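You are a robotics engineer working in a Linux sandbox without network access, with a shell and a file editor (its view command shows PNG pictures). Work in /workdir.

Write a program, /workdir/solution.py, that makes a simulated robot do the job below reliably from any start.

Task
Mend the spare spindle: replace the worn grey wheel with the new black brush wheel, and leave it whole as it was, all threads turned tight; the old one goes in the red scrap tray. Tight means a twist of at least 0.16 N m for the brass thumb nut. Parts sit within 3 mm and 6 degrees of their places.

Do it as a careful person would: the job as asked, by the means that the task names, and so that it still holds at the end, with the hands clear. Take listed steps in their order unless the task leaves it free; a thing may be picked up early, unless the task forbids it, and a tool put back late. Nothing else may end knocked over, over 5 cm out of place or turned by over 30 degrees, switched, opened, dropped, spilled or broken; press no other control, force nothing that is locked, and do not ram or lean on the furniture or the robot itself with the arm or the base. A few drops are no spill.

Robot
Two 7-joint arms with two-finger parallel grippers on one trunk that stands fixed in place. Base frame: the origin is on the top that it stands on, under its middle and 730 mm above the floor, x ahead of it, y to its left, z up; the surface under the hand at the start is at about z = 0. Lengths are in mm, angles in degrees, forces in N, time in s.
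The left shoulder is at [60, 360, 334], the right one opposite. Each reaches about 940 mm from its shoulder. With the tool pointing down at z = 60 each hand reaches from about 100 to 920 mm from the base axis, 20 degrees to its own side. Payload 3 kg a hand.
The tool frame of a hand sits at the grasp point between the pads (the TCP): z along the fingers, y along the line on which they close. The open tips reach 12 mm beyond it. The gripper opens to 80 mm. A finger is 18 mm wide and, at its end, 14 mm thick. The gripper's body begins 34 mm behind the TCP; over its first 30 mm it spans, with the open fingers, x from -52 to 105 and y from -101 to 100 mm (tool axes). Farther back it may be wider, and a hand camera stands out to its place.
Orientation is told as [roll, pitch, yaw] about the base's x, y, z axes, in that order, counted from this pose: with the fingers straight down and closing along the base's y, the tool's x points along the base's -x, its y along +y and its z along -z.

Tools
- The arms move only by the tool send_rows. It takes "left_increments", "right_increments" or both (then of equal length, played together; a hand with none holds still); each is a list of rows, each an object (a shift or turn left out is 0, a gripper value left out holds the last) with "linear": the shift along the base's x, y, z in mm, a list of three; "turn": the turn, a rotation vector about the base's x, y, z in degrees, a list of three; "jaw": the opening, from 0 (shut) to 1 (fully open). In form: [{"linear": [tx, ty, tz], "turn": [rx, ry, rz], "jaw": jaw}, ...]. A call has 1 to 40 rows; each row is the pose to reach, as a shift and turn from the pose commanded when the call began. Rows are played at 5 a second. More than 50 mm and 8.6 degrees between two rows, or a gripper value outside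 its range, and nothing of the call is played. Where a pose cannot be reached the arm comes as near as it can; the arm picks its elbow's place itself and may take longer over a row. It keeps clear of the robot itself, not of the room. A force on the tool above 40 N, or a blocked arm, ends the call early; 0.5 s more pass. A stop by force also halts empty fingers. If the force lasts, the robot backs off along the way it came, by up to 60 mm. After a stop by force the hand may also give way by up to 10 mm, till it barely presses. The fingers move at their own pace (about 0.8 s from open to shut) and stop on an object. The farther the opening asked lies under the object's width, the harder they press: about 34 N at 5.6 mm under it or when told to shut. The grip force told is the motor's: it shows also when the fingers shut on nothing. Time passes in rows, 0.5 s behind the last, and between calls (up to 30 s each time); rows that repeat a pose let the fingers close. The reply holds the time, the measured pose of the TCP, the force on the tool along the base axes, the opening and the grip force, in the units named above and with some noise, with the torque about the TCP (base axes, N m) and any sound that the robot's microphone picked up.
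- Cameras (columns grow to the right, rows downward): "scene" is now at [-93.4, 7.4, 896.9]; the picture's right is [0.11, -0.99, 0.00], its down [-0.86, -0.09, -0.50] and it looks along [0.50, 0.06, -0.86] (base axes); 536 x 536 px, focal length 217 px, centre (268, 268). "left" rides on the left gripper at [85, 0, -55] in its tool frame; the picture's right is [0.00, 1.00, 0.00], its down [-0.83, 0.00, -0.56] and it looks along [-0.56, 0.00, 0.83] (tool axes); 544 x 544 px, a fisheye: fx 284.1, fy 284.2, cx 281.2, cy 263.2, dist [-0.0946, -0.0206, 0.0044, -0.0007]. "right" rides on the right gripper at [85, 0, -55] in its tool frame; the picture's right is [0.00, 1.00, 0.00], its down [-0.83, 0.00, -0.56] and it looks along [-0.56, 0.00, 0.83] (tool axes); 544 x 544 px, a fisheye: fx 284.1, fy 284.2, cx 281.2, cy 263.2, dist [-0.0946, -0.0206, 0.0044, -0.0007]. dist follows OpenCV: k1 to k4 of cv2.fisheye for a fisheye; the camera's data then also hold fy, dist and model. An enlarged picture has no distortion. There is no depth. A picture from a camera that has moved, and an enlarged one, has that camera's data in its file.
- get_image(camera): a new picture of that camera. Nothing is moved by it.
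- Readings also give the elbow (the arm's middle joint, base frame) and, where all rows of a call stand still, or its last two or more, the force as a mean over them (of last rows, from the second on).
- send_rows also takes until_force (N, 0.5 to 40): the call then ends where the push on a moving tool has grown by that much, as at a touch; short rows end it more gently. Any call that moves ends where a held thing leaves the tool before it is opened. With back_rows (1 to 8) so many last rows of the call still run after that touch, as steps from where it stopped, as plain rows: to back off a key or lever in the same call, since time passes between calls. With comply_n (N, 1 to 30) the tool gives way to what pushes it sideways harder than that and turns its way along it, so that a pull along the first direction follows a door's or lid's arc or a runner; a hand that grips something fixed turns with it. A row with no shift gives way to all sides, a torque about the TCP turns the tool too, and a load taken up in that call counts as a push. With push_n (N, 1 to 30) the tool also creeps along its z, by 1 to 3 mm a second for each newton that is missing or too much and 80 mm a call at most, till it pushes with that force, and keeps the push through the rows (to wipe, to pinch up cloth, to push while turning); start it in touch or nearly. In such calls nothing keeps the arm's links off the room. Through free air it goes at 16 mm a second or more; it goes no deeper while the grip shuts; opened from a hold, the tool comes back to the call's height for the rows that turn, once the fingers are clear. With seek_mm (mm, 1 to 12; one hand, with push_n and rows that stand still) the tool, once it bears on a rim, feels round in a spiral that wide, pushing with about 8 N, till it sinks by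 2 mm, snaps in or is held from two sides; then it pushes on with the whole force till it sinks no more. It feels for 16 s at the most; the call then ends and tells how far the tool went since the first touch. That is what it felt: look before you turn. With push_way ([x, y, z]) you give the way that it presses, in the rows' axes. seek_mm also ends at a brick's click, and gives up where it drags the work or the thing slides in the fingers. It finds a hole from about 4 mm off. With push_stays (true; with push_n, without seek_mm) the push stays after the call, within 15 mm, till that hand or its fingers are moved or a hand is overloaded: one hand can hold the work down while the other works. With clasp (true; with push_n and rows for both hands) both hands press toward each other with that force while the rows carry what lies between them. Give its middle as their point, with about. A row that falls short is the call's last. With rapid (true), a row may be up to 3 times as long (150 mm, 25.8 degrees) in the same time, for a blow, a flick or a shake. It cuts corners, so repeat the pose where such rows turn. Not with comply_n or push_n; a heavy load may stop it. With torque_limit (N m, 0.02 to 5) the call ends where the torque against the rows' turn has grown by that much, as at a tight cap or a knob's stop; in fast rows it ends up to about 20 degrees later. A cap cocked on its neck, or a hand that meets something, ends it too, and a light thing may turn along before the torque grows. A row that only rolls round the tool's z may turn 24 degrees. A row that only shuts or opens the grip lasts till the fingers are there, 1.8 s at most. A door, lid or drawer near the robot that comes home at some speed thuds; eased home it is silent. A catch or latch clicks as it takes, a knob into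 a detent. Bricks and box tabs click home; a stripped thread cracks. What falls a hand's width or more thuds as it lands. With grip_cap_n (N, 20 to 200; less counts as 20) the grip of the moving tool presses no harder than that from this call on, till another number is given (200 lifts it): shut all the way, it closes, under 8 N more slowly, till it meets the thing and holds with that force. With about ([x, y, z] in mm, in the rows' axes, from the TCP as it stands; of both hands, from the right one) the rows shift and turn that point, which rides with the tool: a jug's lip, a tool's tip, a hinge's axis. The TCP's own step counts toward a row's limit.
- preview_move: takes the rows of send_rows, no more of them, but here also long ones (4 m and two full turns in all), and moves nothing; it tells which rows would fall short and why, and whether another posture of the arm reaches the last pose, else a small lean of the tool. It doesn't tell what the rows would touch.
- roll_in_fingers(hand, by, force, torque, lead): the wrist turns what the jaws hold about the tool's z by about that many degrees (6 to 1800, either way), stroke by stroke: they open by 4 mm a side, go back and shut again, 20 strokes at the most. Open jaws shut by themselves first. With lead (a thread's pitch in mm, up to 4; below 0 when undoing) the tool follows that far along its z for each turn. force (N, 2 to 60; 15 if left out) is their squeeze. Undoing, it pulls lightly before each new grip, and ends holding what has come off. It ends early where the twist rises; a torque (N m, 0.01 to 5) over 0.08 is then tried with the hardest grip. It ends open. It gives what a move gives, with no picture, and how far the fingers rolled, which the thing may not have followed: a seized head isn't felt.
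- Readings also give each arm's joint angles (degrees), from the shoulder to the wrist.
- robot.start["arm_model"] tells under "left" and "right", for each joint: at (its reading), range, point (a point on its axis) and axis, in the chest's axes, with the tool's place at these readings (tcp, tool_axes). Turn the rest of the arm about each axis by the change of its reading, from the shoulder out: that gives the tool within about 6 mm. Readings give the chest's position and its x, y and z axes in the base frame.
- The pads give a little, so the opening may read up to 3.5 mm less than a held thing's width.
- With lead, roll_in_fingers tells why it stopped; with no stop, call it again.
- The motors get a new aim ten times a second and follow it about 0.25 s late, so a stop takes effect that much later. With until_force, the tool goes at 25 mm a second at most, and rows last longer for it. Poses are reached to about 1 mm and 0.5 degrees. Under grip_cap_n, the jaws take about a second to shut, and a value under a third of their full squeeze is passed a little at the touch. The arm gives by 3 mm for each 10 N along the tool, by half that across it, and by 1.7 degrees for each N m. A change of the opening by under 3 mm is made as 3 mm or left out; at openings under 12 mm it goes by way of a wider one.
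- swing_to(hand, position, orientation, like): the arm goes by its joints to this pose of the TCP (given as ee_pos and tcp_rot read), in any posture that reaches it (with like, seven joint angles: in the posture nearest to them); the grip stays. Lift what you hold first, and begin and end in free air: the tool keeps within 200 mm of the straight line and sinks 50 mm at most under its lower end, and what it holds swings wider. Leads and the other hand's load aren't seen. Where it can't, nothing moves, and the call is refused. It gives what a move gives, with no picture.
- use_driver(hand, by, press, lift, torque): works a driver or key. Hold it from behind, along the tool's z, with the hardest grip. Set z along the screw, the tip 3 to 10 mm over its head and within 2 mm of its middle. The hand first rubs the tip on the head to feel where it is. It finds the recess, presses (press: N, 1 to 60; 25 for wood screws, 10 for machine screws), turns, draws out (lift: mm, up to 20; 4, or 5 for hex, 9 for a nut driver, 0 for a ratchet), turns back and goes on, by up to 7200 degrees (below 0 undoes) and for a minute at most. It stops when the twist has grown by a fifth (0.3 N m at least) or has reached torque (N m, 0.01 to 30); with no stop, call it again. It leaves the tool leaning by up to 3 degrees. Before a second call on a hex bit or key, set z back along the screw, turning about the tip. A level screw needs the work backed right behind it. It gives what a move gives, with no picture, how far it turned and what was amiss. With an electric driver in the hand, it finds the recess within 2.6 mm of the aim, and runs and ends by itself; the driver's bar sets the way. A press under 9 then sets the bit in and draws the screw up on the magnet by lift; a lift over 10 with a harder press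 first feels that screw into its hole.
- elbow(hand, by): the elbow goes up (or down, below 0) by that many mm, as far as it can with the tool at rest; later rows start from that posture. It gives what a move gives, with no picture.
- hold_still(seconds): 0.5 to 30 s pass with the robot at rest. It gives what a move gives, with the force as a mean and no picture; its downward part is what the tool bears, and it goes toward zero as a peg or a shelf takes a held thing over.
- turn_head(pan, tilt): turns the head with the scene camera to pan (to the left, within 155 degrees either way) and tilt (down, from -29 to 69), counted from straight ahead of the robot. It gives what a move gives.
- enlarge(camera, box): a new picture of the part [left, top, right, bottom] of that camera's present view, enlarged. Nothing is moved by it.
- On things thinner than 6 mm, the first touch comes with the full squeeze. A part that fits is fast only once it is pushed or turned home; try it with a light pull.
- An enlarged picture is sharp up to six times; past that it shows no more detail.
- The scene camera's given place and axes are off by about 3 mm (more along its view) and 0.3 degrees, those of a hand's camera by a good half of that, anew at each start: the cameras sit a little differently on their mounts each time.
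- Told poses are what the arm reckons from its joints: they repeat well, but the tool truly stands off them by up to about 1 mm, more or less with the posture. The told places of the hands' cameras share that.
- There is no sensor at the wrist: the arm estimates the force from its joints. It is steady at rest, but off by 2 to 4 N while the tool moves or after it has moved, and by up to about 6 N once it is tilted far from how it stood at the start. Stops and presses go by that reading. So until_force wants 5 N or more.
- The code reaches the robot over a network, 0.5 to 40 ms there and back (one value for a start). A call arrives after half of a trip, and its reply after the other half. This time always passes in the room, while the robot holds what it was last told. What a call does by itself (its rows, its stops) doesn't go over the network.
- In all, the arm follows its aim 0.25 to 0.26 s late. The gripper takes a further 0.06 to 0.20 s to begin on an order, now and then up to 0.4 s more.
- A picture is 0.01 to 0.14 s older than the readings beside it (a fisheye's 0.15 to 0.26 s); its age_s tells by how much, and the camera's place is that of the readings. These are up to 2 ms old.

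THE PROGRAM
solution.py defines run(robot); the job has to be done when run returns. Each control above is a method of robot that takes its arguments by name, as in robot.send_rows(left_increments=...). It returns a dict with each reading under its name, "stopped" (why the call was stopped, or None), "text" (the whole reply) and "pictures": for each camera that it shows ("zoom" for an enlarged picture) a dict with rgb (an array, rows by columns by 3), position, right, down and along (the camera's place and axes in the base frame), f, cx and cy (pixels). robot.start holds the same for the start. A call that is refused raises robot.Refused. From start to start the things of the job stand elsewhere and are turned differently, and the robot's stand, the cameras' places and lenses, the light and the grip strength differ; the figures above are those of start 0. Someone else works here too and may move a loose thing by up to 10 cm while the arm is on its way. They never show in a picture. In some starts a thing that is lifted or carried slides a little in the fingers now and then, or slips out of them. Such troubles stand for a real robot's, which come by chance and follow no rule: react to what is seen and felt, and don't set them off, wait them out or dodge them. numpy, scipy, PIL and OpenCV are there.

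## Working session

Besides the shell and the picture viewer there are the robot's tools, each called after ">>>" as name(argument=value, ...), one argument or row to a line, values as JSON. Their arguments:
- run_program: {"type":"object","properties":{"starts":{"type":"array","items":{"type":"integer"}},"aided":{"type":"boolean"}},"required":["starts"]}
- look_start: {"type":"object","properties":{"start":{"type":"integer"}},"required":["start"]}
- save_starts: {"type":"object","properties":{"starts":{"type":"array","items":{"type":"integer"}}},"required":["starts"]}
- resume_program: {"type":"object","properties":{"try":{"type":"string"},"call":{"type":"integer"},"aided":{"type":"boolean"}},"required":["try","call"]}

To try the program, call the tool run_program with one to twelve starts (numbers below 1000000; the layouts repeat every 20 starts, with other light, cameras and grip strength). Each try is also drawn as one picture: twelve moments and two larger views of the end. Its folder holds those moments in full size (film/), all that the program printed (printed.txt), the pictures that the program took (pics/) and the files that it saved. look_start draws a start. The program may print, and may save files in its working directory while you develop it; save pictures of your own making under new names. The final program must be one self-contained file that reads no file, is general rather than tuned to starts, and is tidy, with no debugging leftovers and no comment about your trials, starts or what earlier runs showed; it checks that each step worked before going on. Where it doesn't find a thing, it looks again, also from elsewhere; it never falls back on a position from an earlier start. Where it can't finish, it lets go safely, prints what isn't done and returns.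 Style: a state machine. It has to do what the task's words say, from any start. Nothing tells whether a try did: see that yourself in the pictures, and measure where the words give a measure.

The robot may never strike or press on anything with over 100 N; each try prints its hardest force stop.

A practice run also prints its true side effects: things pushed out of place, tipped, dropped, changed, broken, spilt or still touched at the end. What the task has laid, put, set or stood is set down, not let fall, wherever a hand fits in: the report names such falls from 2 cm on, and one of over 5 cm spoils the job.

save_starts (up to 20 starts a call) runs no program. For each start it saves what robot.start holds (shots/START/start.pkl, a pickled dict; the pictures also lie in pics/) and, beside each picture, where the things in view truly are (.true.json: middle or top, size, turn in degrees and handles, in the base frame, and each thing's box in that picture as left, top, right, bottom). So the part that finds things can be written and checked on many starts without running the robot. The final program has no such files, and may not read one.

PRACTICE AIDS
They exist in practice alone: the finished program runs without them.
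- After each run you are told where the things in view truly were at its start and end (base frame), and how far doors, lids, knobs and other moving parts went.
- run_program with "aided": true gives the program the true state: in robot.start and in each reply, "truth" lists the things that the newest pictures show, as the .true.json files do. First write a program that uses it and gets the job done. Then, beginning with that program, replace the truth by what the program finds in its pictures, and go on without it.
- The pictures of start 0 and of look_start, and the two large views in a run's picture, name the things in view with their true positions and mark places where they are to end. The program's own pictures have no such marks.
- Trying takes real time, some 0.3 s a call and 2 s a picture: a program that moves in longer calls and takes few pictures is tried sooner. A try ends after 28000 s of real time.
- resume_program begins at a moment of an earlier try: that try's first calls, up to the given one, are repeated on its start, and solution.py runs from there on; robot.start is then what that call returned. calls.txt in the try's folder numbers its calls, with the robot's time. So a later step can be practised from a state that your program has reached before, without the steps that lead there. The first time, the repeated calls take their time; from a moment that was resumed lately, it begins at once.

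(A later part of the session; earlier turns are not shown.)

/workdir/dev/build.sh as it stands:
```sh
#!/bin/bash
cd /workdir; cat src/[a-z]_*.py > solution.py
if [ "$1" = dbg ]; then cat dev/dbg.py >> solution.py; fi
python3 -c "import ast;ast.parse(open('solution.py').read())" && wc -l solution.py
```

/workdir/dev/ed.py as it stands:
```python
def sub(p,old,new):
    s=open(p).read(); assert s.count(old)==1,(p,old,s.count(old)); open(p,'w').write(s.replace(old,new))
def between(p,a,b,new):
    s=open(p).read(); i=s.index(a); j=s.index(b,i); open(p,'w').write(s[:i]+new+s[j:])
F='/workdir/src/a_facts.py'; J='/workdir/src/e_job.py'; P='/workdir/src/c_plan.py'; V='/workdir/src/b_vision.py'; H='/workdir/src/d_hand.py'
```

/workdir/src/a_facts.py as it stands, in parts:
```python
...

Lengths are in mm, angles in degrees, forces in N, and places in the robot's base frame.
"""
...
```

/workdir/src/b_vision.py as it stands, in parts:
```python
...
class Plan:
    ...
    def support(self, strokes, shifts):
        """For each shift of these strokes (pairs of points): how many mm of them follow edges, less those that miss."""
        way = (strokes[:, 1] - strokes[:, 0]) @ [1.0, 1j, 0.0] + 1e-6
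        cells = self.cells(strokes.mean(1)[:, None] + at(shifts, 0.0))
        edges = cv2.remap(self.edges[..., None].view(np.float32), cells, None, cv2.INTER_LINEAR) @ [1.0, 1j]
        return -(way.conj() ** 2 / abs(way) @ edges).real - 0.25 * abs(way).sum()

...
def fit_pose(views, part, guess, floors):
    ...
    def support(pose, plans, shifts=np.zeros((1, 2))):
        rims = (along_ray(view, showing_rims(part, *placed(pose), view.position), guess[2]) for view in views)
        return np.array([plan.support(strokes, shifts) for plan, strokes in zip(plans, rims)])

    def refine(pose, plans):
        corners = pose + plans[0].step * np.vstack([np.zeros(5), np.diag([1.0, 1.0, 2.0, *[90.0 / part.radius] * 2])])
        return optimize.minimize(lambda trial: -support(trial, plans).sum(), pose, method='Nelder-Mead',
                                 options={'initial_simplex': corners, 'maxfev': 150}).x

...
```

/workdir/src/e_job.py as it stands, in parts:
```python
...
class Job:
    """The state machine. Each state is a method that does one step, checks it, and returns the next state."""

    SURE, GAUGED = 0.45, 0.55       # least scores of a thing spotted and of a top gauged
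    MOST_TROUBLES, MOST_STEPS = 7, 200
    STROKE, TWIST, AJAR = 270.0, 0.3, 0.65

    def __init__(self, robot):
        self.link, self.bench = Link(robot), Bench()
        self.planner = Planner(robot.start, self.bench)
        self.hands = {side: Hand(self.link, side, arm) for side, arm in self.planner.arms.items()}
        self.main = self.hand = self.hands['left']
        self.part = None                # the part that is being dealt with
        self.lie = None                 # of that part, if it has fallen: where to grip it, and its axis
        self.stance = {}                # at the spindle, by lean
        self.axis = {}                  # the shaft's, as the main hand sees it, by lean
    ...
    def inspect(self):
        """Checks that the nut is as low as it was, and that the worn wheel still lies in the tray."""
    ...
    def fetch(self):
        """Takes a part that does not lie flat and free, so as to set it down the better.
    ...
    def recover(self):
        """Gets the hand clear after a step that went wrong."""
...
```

```bash
cd /workdir; cat > /tmp/e.py <<'E'
exec(open('/workdir/dev/ed.py').read())
sub(V,"lambda trial: -support(trial, plans).sum()","lambda moved: -support(moved, plans).sum()")
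sub(J,'''    """The state machine. Each state is a method that does one step, checks it, and returns the next state."""
''','''    """The state machine. Each state is a method that does one step, checks it, and returns the next state.

    The usual way: survey, sight_shaft, lay_out; undo_nut or take_off, then lift_off and park for each part, but scrap
    for the worn wheel; pick_up and put_on for each part, but start_nut for the nut; tighten, inspect.
    A step that goes wrong leads to recover. A part that is lost is dealt with by search, examine and fetch.
    """
''')
sub(F,'''Lengths are in mm, angles''','''The left hand undoes the thumb nut, stands the parts on free places of the table, and stacks them again in their order.
Everything is found in the cameras' pictures. Lengths are in mm, angles''')
E
python3 /tmp/e.py; head -6 src/a_facts.py
```

```text
"""Mend the spare spindle: the worn grey wheel goes in the scrap tray, the black one takes its place.

The left hand undoes the thumb nut, stands the parts on free places of the table, and stacks them again in their order.
Everything is found in the cameras' pictures. Lengths are in mm, angles in degrees, forces in N, and places in the robot's base frame.
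"""
import itertools
```

```bash
cd /workdir; cat > /tmp/e.py <<'E'
exec(open('/workdir/dev/ed.py').read())
sub(F,"Everything is found in the cameras' pictures. Lengths are in mm","Lengths are in mm")
E
python3 /tmp/e.py; dev/build.sh; awk 'length>120{print FILENAME": "FNR": "length}' solution.py; rm -rf dev/src_039; cp -r src dev/src_039; md5sum solution.py
```

```text
1889 solution.py
45cc72899ecc51b45a78ed7382ff204a  solution.py
```

>>> run_program(
  starts=[1000,1001,1002,1003,1004,1005,1006,1007,1008,1009],
)

```text
start 1000: the program ran to its end; ended at 823 s after 563 calls; force stops 0; side effects: none; picture: runs/039_start1000/film.png
truly, at the start (base frame, mm): black brush wheel middle [199.0, -290.0, 15.0], turned -84.0 degrees; brown brush wheel middle [185.0, -45.0, 85.0], turned -90.0 degrees; calico mop middle [185.0, -45.0, 131.0], turned -90.0 degrees; clamp flange middle [185.0, -45.0, 151.0], turned -90.0 degrees; brass thumb nut middle [185.0, -45.0, 164.0], turned -90.0 degrees; worn grey wheel middle [185.0, -45.0, 55.0], turned -90.0 degrees; spindle scrap top [275.0, 285.0, 4.0], turned -90.0 degrees; leaflet middle [507.0, -148.0, 133.0], turned -93.0 degrees
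truly, at the end (base frame, mm): black brush wheel middle [185.0, -45.0, 55.0], turned -131.0 degrees; brown brush wheel middle [185.0, -45.0, 85.0], turned -90.0 degrees; red spacer middle [185.0, -46.0, 108.0], turned -80.0 degrees; calico mop middle [185.0, -45.0, 131.0], turned -110.0 degrees; clamp flange middle [185.0, -45.0, 151.0], turned -100.0 degrees; brass thumb nut middle [185.0, -45.0, 164.0], turned -76.0 degrees; worn grey wheel middle [272.0, 286.0, 19.0], turned -105.0 degrees; spindle scrap top [275.0, 285.0, 4.0], turned -90.0 degrees
park: the brass thumb nut slipped out
pick_up: the black brush wheel slipped out
fetch: the black brush wheel slipped out
The spindle is mended.

start 1001: the program ran to its end; ended at 328 s after 242 calls; force stops 0; side effects: none; picture: runs/039_start1001/film.png
truly, at the start (base frame, mm): black brush wheel middle [191.0, -198.0, 15.0], turned -28.0 degrees; brown brush wheel middle [285.0, 5.0, 85.0], turned -90.0 degrees; calico mop middle [285.0, 5.0, 131.0], turned -90.0 degrees; clamp flange middle [285.0, 5.0, 151.0], turned -90.0 degrees; brass thumb nut middle [285.0, 5.0, 164.0], turned -90.0 degrees; worn grey wheel middle [285.0, 5.0, 55.0], turned -90.0 degrees; spindle scrap top [375.0, 335.0, 4.0], turned -90.0 degrees; leaflet middle [567.0, -142.0, 133.0], turned -74.0 degrees
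truly, at the end (base frame, mm): black brush wheel middle [191.0, -198.0, 15.0], turned -28.0 degrees; brown brush wheel middle [187.0, 123.0, 15.0], turned 167.0 degrees; red spacer middle [359.0, -130.0, 8.0], turned 149.0 degrees; calico mop middle [359.0, -376.0, 15.0], turned -90.0 degrees; clamp flange middle [570.0, 324.0, 5.0], turned -60.0 degrees; brass thumb nut middle [436.0, 145.0, 9.0], turned -44.0 degrees; worn grey wheel middle [285.0, 5.0, 55.0], turned -90.0 degrees; spindle scrap top [375.0, 335.0, 4.0], turned -90.0 degrees
park: the brass thumb nut slipped out
park: the brown brush wheel slipped out
examine: the brown brush wheel lies upside down
examine: the brown brush wheel lies upside down
Not done: the black brush wheel is not on the spindle; the brown brush wheel is not on the spindle; the red spacer is not on the spindle; the calico mop is not on the spindle; the clamp flange is not on the spindle; the brass thumb nut is not on the spindle; the worn wheel is not in the tray; the nut is not tight

start 1002: the program ran to its end; ended at 662 s after 456 calls; force stops 0; side effects: none; picture: runs/039_start1002/film.png
truly, at the start (base frame, mm): black brush wheel middle [266.0, -331.0, 15.0], turned -44.0 degrees; brown brush wheel middle [235.0, -45.0, 85.0], turned -90.0 degrees; calico mop middle [235.0, -45.0, 131.0], turned -90.0 degrees; clamp flange middle [235.0, -45.0, 151.0], turned -90.0 degrees; brass thumb nut middle [235.0, -45.0, 164.0], turned -90.0 degrees; worn grey wheel middle [235.0, -45.0, 55.0], turned -90.0 degrees; spindle scrap top [325.0, 285.0, 4.0], turned -90.0 degrees; leaflet middle [554.0, -1.0, 133.0], turned -98.0 degrees
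truly, at the end (base frame, mm): black brush wheel middle [235.0, -45.0, 55.0], turned -74.0 degrees; brown brush wheel middle [236.0, -45.0, 85.0], turned -76.0 degrees; red spacer middle [235.0, -45.0, 108.0], turned -19.0 degrees; calico mop middle [235.0, -45.0, 131.0], turned -75.0 degrees; clamp flange middle [236.0, -45.0, 151.0], turned -100.0 degrees; brass thumb nut middle [235.0, -45.0, 164.0], turned -130.0 degrees; worn grey wheel middle [324.0, 284.0, 19.0], turned -120.0 degrees; spindle scrap top [325.0, 285.0, 4.0], turned -90.0 degrees
park: the red spacer slipped out
The spindle is mended.

start 1003: the program ran to its end; ended at 638 s after 426 calls; force stops 0; side effects: none; picture: runs/039_start1003/film.png
truly, at the start (base frame, mm): black brush wheel middle [403.0, -383.0, 15.0], turned 179.0 degrees; brown brush wheel middle [285.0, -145.0, 85.0], turned -90.0 degrees; calico mop middle [285.0, -145.0, 131.0], turned -90.0 degrees; clamp flange middle [285.0, -145.0, 151.0], turned -90.0 degrees; brass thumb nut middle [285.0, -145.0, 164.0], turned -90.0 degrees; worn grey wheel middle [285.0, -145.0, 55.0], turned -90.0 degrees; spindle scrap top [375.0, 185.0, 4.0], turned -90.0 degrees; leaflet middle [619.0, -228.0, 133.0], turned -93.0 degrees; red scrap tray middle [375.0, 185.0, 15.0], turned -90.0 degrees
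truly, at the end (base frame, mm): black brush wheel middle [285.0, -145.0, 55.0], turned 119.0 degrees; brown brush wheel middle [284.0, -145.0, 85.0], turned -110.0 degrees; calico mop middle [285.0, -144.0, 131.0], turned -70.0 degrees; clamp flange middle [285.0, -145.0, 151.0], turned -71.0 degrees; brass thumb nut middle [285.0, -145.0, 164.0], turned 0.0 degrees; worn grey wheel middle [371.0, 184.0, 19.0], turned -90.0 degrees; spindle scrap top [375.0, 185.0, 4.0], turned -90.0 degrees
The spindle is mended.

start 1004: the program ran to its end; ended at 639 s after 434 calls; force stops 0; side effects: none; picture: runs/039_start1004/film.png
truly, at the start (base frame, mm): black brush wheel middle [297.0, -279.0, 15.0], turned 45.0 degrees; brown brush wheel middle [285.0, -95.0, 85.0], turned -90.0 degrees; calico mop middle [285.0, -95.0, 131.0], turned -90.0 degrees; clamp flange middle [285.0, -95.0, 151.0], turned -90.0 degrees; brass thumb nut middle [285.0, -95.0, 164.0], turned -90.0 degrees; worn grey wheel middle [285.0, -95.0, 55.0], turned -90.0 degrees; spindle scrap top [375.0, 235.0, 4.0], turned -90.0 degrees; leaflet middle [612.0, -218.0, 133.0], turned -89.0 degrees; red scrap tray middle [375.0, 235.0, 15.0], turned -90.0 degrees
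truly, at the end (base frame, mm): black brush wheel middle [285.0, -95.0, 55.0], turned 45.0 degrees; brown brush wheel middle [285.0, -95.0, 85.0], turned -109.0 degrees; calico mop middle [285.0, -95.0, 131.0], turned -70.0 degrees; clamp flange middle [285.0, -95.0, 151.0], turned -90.0 degrees; brass thumb nut middle [285.0, -95.0, 164.0], turned -91.0 degrees; worn grey wheel middle [371.0, 237.0, 19.0], turned -90.0 degrees; spindle scrap top [375.0, 235.0, 4.0], turned -90.0 degrees
The spindle is mended.

start 1005: the program ran to its end; ended at 652 s after 438 calls; force stops 0; side effects: none; picture: runs/039_start1005/film.png
truly, at the start (base frame, mm): black brush wheel middle [246.0, -148.0, 15.0], turned -55.0 degrees; brown brush wheel middle [235.0, 5.0, 85.0], turned -90.0 degrees; calico mop middle [235.0, 5.0, 131.0], turned -90.0 degrees; clamp flange middle [235.0, 5.0, 151.0], turned -90.0 degrees; brass thumb nut middle [235.0, 5.0, 164.0], turned -90.0 degrees; worn grey wheel middle [235.0, 5.0, 55.0], turned -90.0 degrees; spindle scrap top [325.0, 335.0, 4.0], turned -90.0 degrees; leaflet middle [462.0, -204.0, 133.0], turned -82.0 degrees; red scrap tray middle [325.0, 335.0, 15.0], turned -90.0 degrees
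truly, at the end (base frame, mm): black brush wheel middle [235.0, 5.0, 55.0], turned -95.0 degrees; brown brush wheel middle [235.0, 5.0, 85.0], turned -100.0 degrees; calico mop middle [235.0, 5.0, 131.0], turned -70.0 degrees; clamp flange middle [235.0, 5.0, 151.0], turned -80.0 degrees; brass thumb nut middle [235.0, 5.0, 164.0], turned 139.0 degrees; worn grey wheel middle [325.0, 334.0, 19.0], turned -30.0 degrees; spindle scrap top [325.0, 335.0, 4.0], turned -90.0 degrees
The spindle is mended.

start 1006: the program ran to its end; ended at 628 s after 427 calls; force stops 0; side effects: none; picture: runs/039_start1006/film.png
truly, at the start (base frame, mm): black brush wheel middle [307.0, -368.0, 15.0], turned 52.0 degrees; brown brush wheel middle [235.0, -195.0, 85.0], turned -90.0 degrees; calico mop middle [235.0, -195.0, 131.0], turned -90.0 degrees; clamp flange middle [235.0, -195.0, 151.0], turned -90.0 degrees; brass thumb nut middle [235.0, -195.0, 164.0], turned -90.0 degrees; worn grey wheel middle [235.0, -195.0, 55.0], turned -90.0 degrees; spindle scrap top [325.0, 135.0, 4.0], turned -90.0 degrees; leaflet middle [553.0, -374.0, 133.0], turned -90.0 degrees
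truly, at the end (base frame, mm): black brush wheel middle [235.0, -195.0, 55.0], turned 22.0 degrees; brown brush wheel middle [235.0, -195.0, 85.0], turned -90.0 degrees; calico mop middle [235.0, -195.0, 131.0], turned -90.0 degrees; clamp flange middle [234.0, -195.0, 151.0], turned -100.0 degrees; brass thumb nut middle [235.0, -195.0, 164.0], turned -135.0 degrees; worn grey wheel middle [321.0, 134.0, 19.0], turned -90.0 degrees; spindle scrap top [325.0, 135.0, 4.0], turned -90.0 degrees
The spindle is mended.

start 1007: the program ran to its end; ended at 646 s after 448 calls; force stops 0; side effects: none; picture: runs/039_start1007/film.png
truly, at the start (base frame, mm): black brush wheel middle [246.0, -263.0, 15.0], turned -170.0 degrees; brown brush wheel middle [285.0, -95.0, 85.0], turned -90.0 degrees; calico mop middle [285.0, -95.0, 131.0], turned -90.0 degrees; clamp flange middle [285.0, -95.0, 151.0], turned -90.0 degrees; brass thumb nut middle [285.0, -95.0, 164.0], turned -90.0 degrees; worn grey wheel middle [285.0, -95.0, 55.0], turned -90.0 degrees; spindle scrap top [375.0, 235.0, 4.0], turned -90.0 degrees; leaflet middle [521.0, -114.0, 133.0], turned -78.0 degrees; red scrap tray middle [375.0, 235.0, 15.0], turned -90.0 degrees
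truly, at the end (base frame, mm): black brush wheel middle [285.0, -95.0, 55.0], turned -100.0 degrees; brown brush wheel middle [285.0, -95.0, 85.0], turned -91.0 degrees; calico mop middle [285.0, -96.0, 131.0], turned -100.0 degrees; clamp flange middle [285.0, -96.0, 151.0], turned -85.0 degrees; brass thumb nut middle [285.0, -95.0, 164.0], turned 88.0 degrees; worn grey wheel middle [372.0, 236.0, 19.0], turned -134.0 degrees; spindle scrap top [375.0, 235.0, 4.0], turned -90.0 degrees
park: the brown brush wheel slipped out
The spindle is mended.

start 1008: the program ran to its end; ended at 651 s after 432 calls; force stops 0; side effects: none; picture: runs/039_start1008/film.png
truly, at the start (base frame, mm): black brush wheel middle [275.0, -321.0, 15.0], turned 13.0 degrees; brown brush wheel middle [235.0, -45.0, 85.0], turned -90.0 degrees; calico mop middle [235.0, -45.0, 131.0], turned -90.0 degrees; clamp flange middle [235.0, -45.0, 151.0], turned -90.0 degrees; brass thumb nut middle [235.0, -45.0, 164.0], turned -90.0 degrees; worn grey wheel middle [235.0, -45.0, 55.0], turned -90.0 degrees; spindle scrap top [325.0, 285.0, 4.0], turned -90.0 degrees; leaflet middle [562.0, -111.0, 133.0], turned -91.0 degrees; red scrap tray middle [325.0, 285.0, 15.0], turned -90.0 degrees
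truly, at the end (base frame, mm): black brush wheel middle [236.0, -45.0, 55.0], turned -17.0 degrees; brown brush wheel middle [235.0, -45.0, 85.0], turned -90.0 degrees; calico mop middle [235.0, -46.0, 131.0], turned -90.0 degrees; clamp flange middle [235.0, -45.0, 151.0], turned -90.0 degrees; brass thumb nut middle [235.0, -45.0, 164.0], turned -140.0 degrees; worn grey wheel middle [321.0, 285.0, 19.0], turned -90.0 degrees; spindle scrap top [325.0, 285.0, 4.0], turned -90.0 degrees
The spindle is mended.

start 1009: the program ran to its end; ended at 686 s after 490 calls; force stops 0; side effects: none; picture: runs/039_start1009/film.png
truly, at the start (base frame, mm): black brush wheel middle [205.0, -136.0, 15.0], turned 14.0 degrees; brown brush wheel middle [285.0, 5.0, 85.0], turned -90.0 degrees; calico mop middle [285.0, 5.0, 131.0], turned -90.0 degrees; clamp flange middle [285.0, 5.0, 151.0], turned -90.0 degrees; brass thumb nut middle [285.0, 5.0, 164.0], turned -90.0 degrees; worn grey wheel middle [285.0, 5.0, 55.0], turned -90.0 degrees; spindle scrap top [375.0, 335.0, 4.0], turned -90.0 degrees; leaflet middle [542.0, -195.0, 133.0], turned -96.0 degrees; red scrap tray middle [375.0, 335.0, 15.0], turned -90.0 degrees
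truly, at the end (base frame, mm): black brush wheel middle [285.0, 5.0, 55.0], turned 53.0 degrees; brown brush wheel middle [285.0, 4.0, 85.0], turned -92.0 degrees; red spacer middle [285.0, 5.0, 108.0], turned -101.0 degrees; calico mop middle [285.0, 5.0, 131.0], turned -80.0 degrees; clamp flange middle [285.0, 5.0, 151.0], turned -75.0 degrees; brass thumb nut middle [285.0, 5.0, 164.0], turned -35.0 degrees; worn grey wheel middle [372.0, 336.0, 19.0], turned -90.0 degrees; spindle scrap top [375.0, 335.0, 4.0], turned -90.0 degrees
start_nut: the brass thumb nut slipped out
The spindle is mended.
```

```bash
cd /workdir && md5sum solution.py && wc -l solution.py && ls runs | tail -15 && ls runs/039_start1003 runs/039_start1001
```

```text
45cc72899ecc51b45a78ed7382ff204a  solution.py
1889 solution.py
038_start314
038_start315
038_start317
038_start318
038_start319
039_start1000
039_start1001
039_start1002
039_start1003
039_start1004
039_start1005
039_start1006
039_start1007
039_start1008
039_start1009
runs/039_start1001:
calls.txt
film
film.png
pics
printed.txt
solution.py

runs/039_start1003:
calls.txt
film
film.png
pics
printed.txt
solution.py
```

View /workdir/runs/039_start1003/film.png

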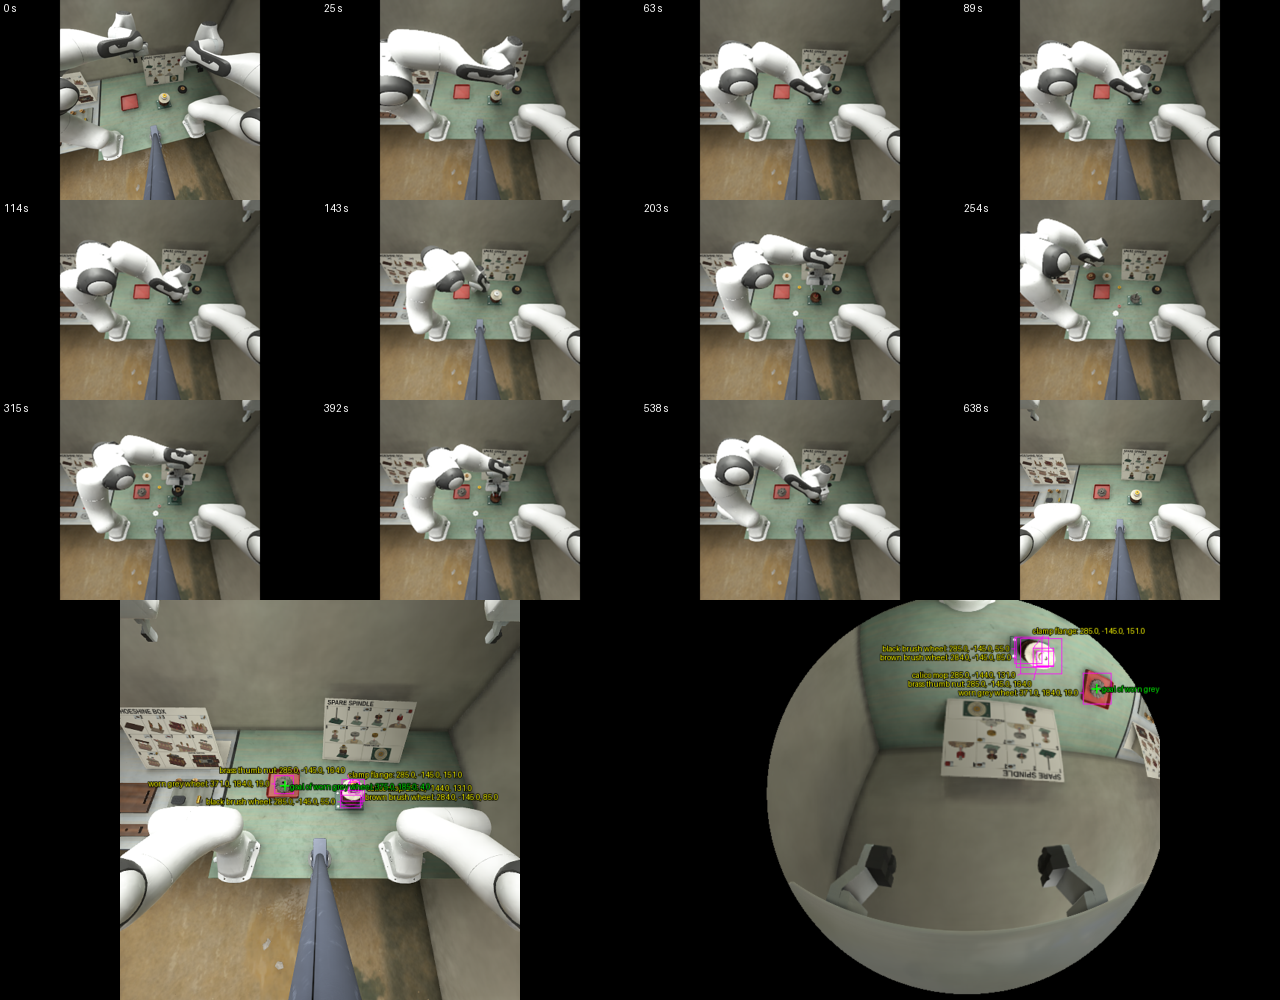

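View /workdir/runs/039_start1001/film.png

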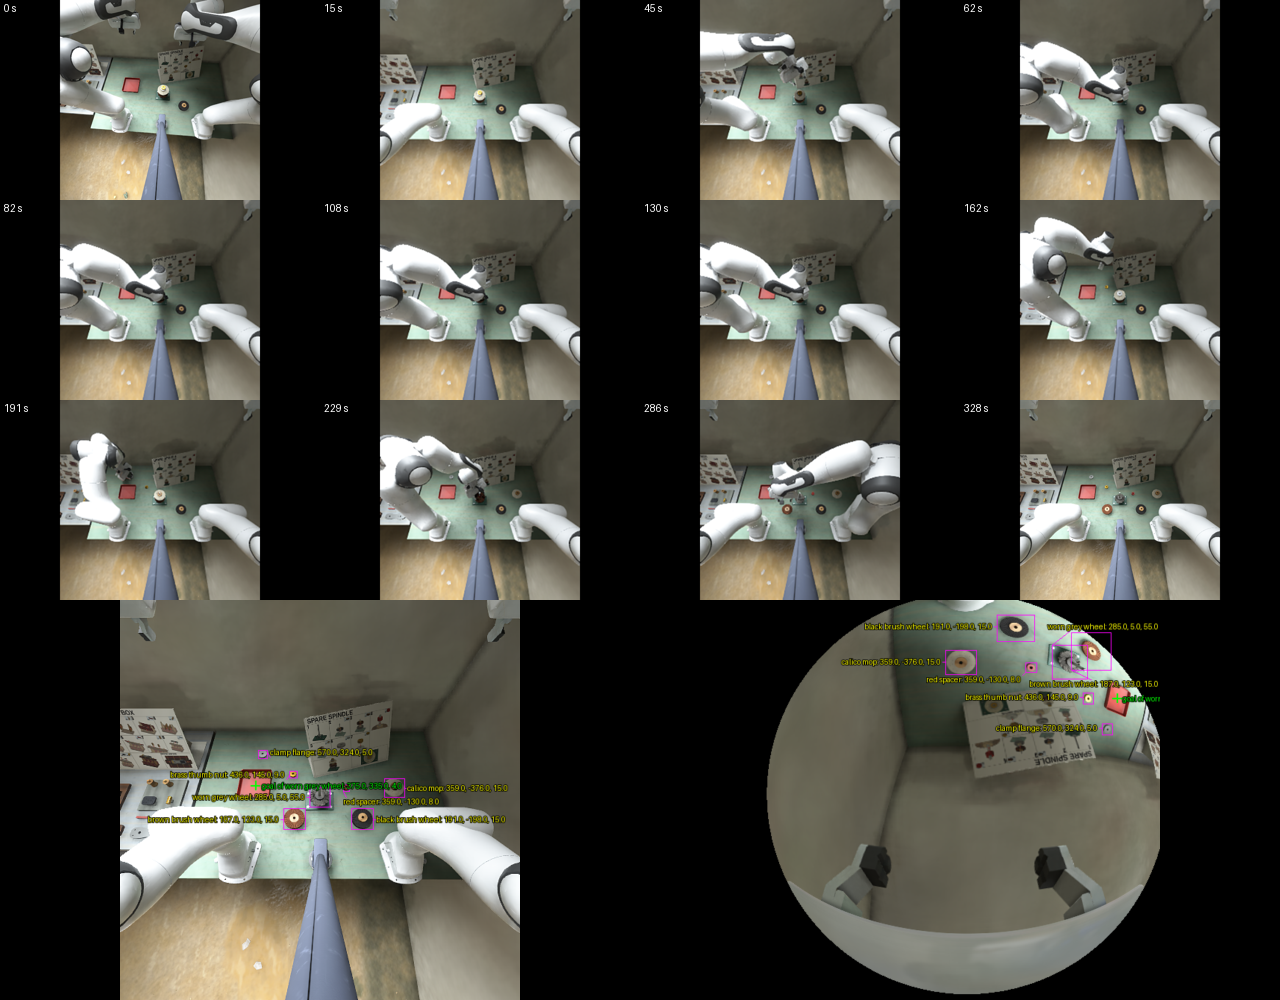

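```bash
cd /workdir && cat runs/039_start1001/printed.txt; echo -----; cat runs/039_start1003/printed.txt; cmp solution.py runs/039_start1003/solution.py && echo same
```

```text
park: the brass thumb nut slipped out
park: the brown brush wheel slipped out
examine: the brown brush wheel lies upside down
examine: the brown brush wheel lies upside down
Not done: the black brush wheel is not on the spindle; the brown brush wheel is not on the spindle; the red spacer is not on the spindle; the calico mop is not on the spindle; the clamp flange is not on the spindle; the brass thumb nut is not on the spindle; the worn wheel is not in the tray; the nut is not tight
-----
The spindle is mended.
same
```

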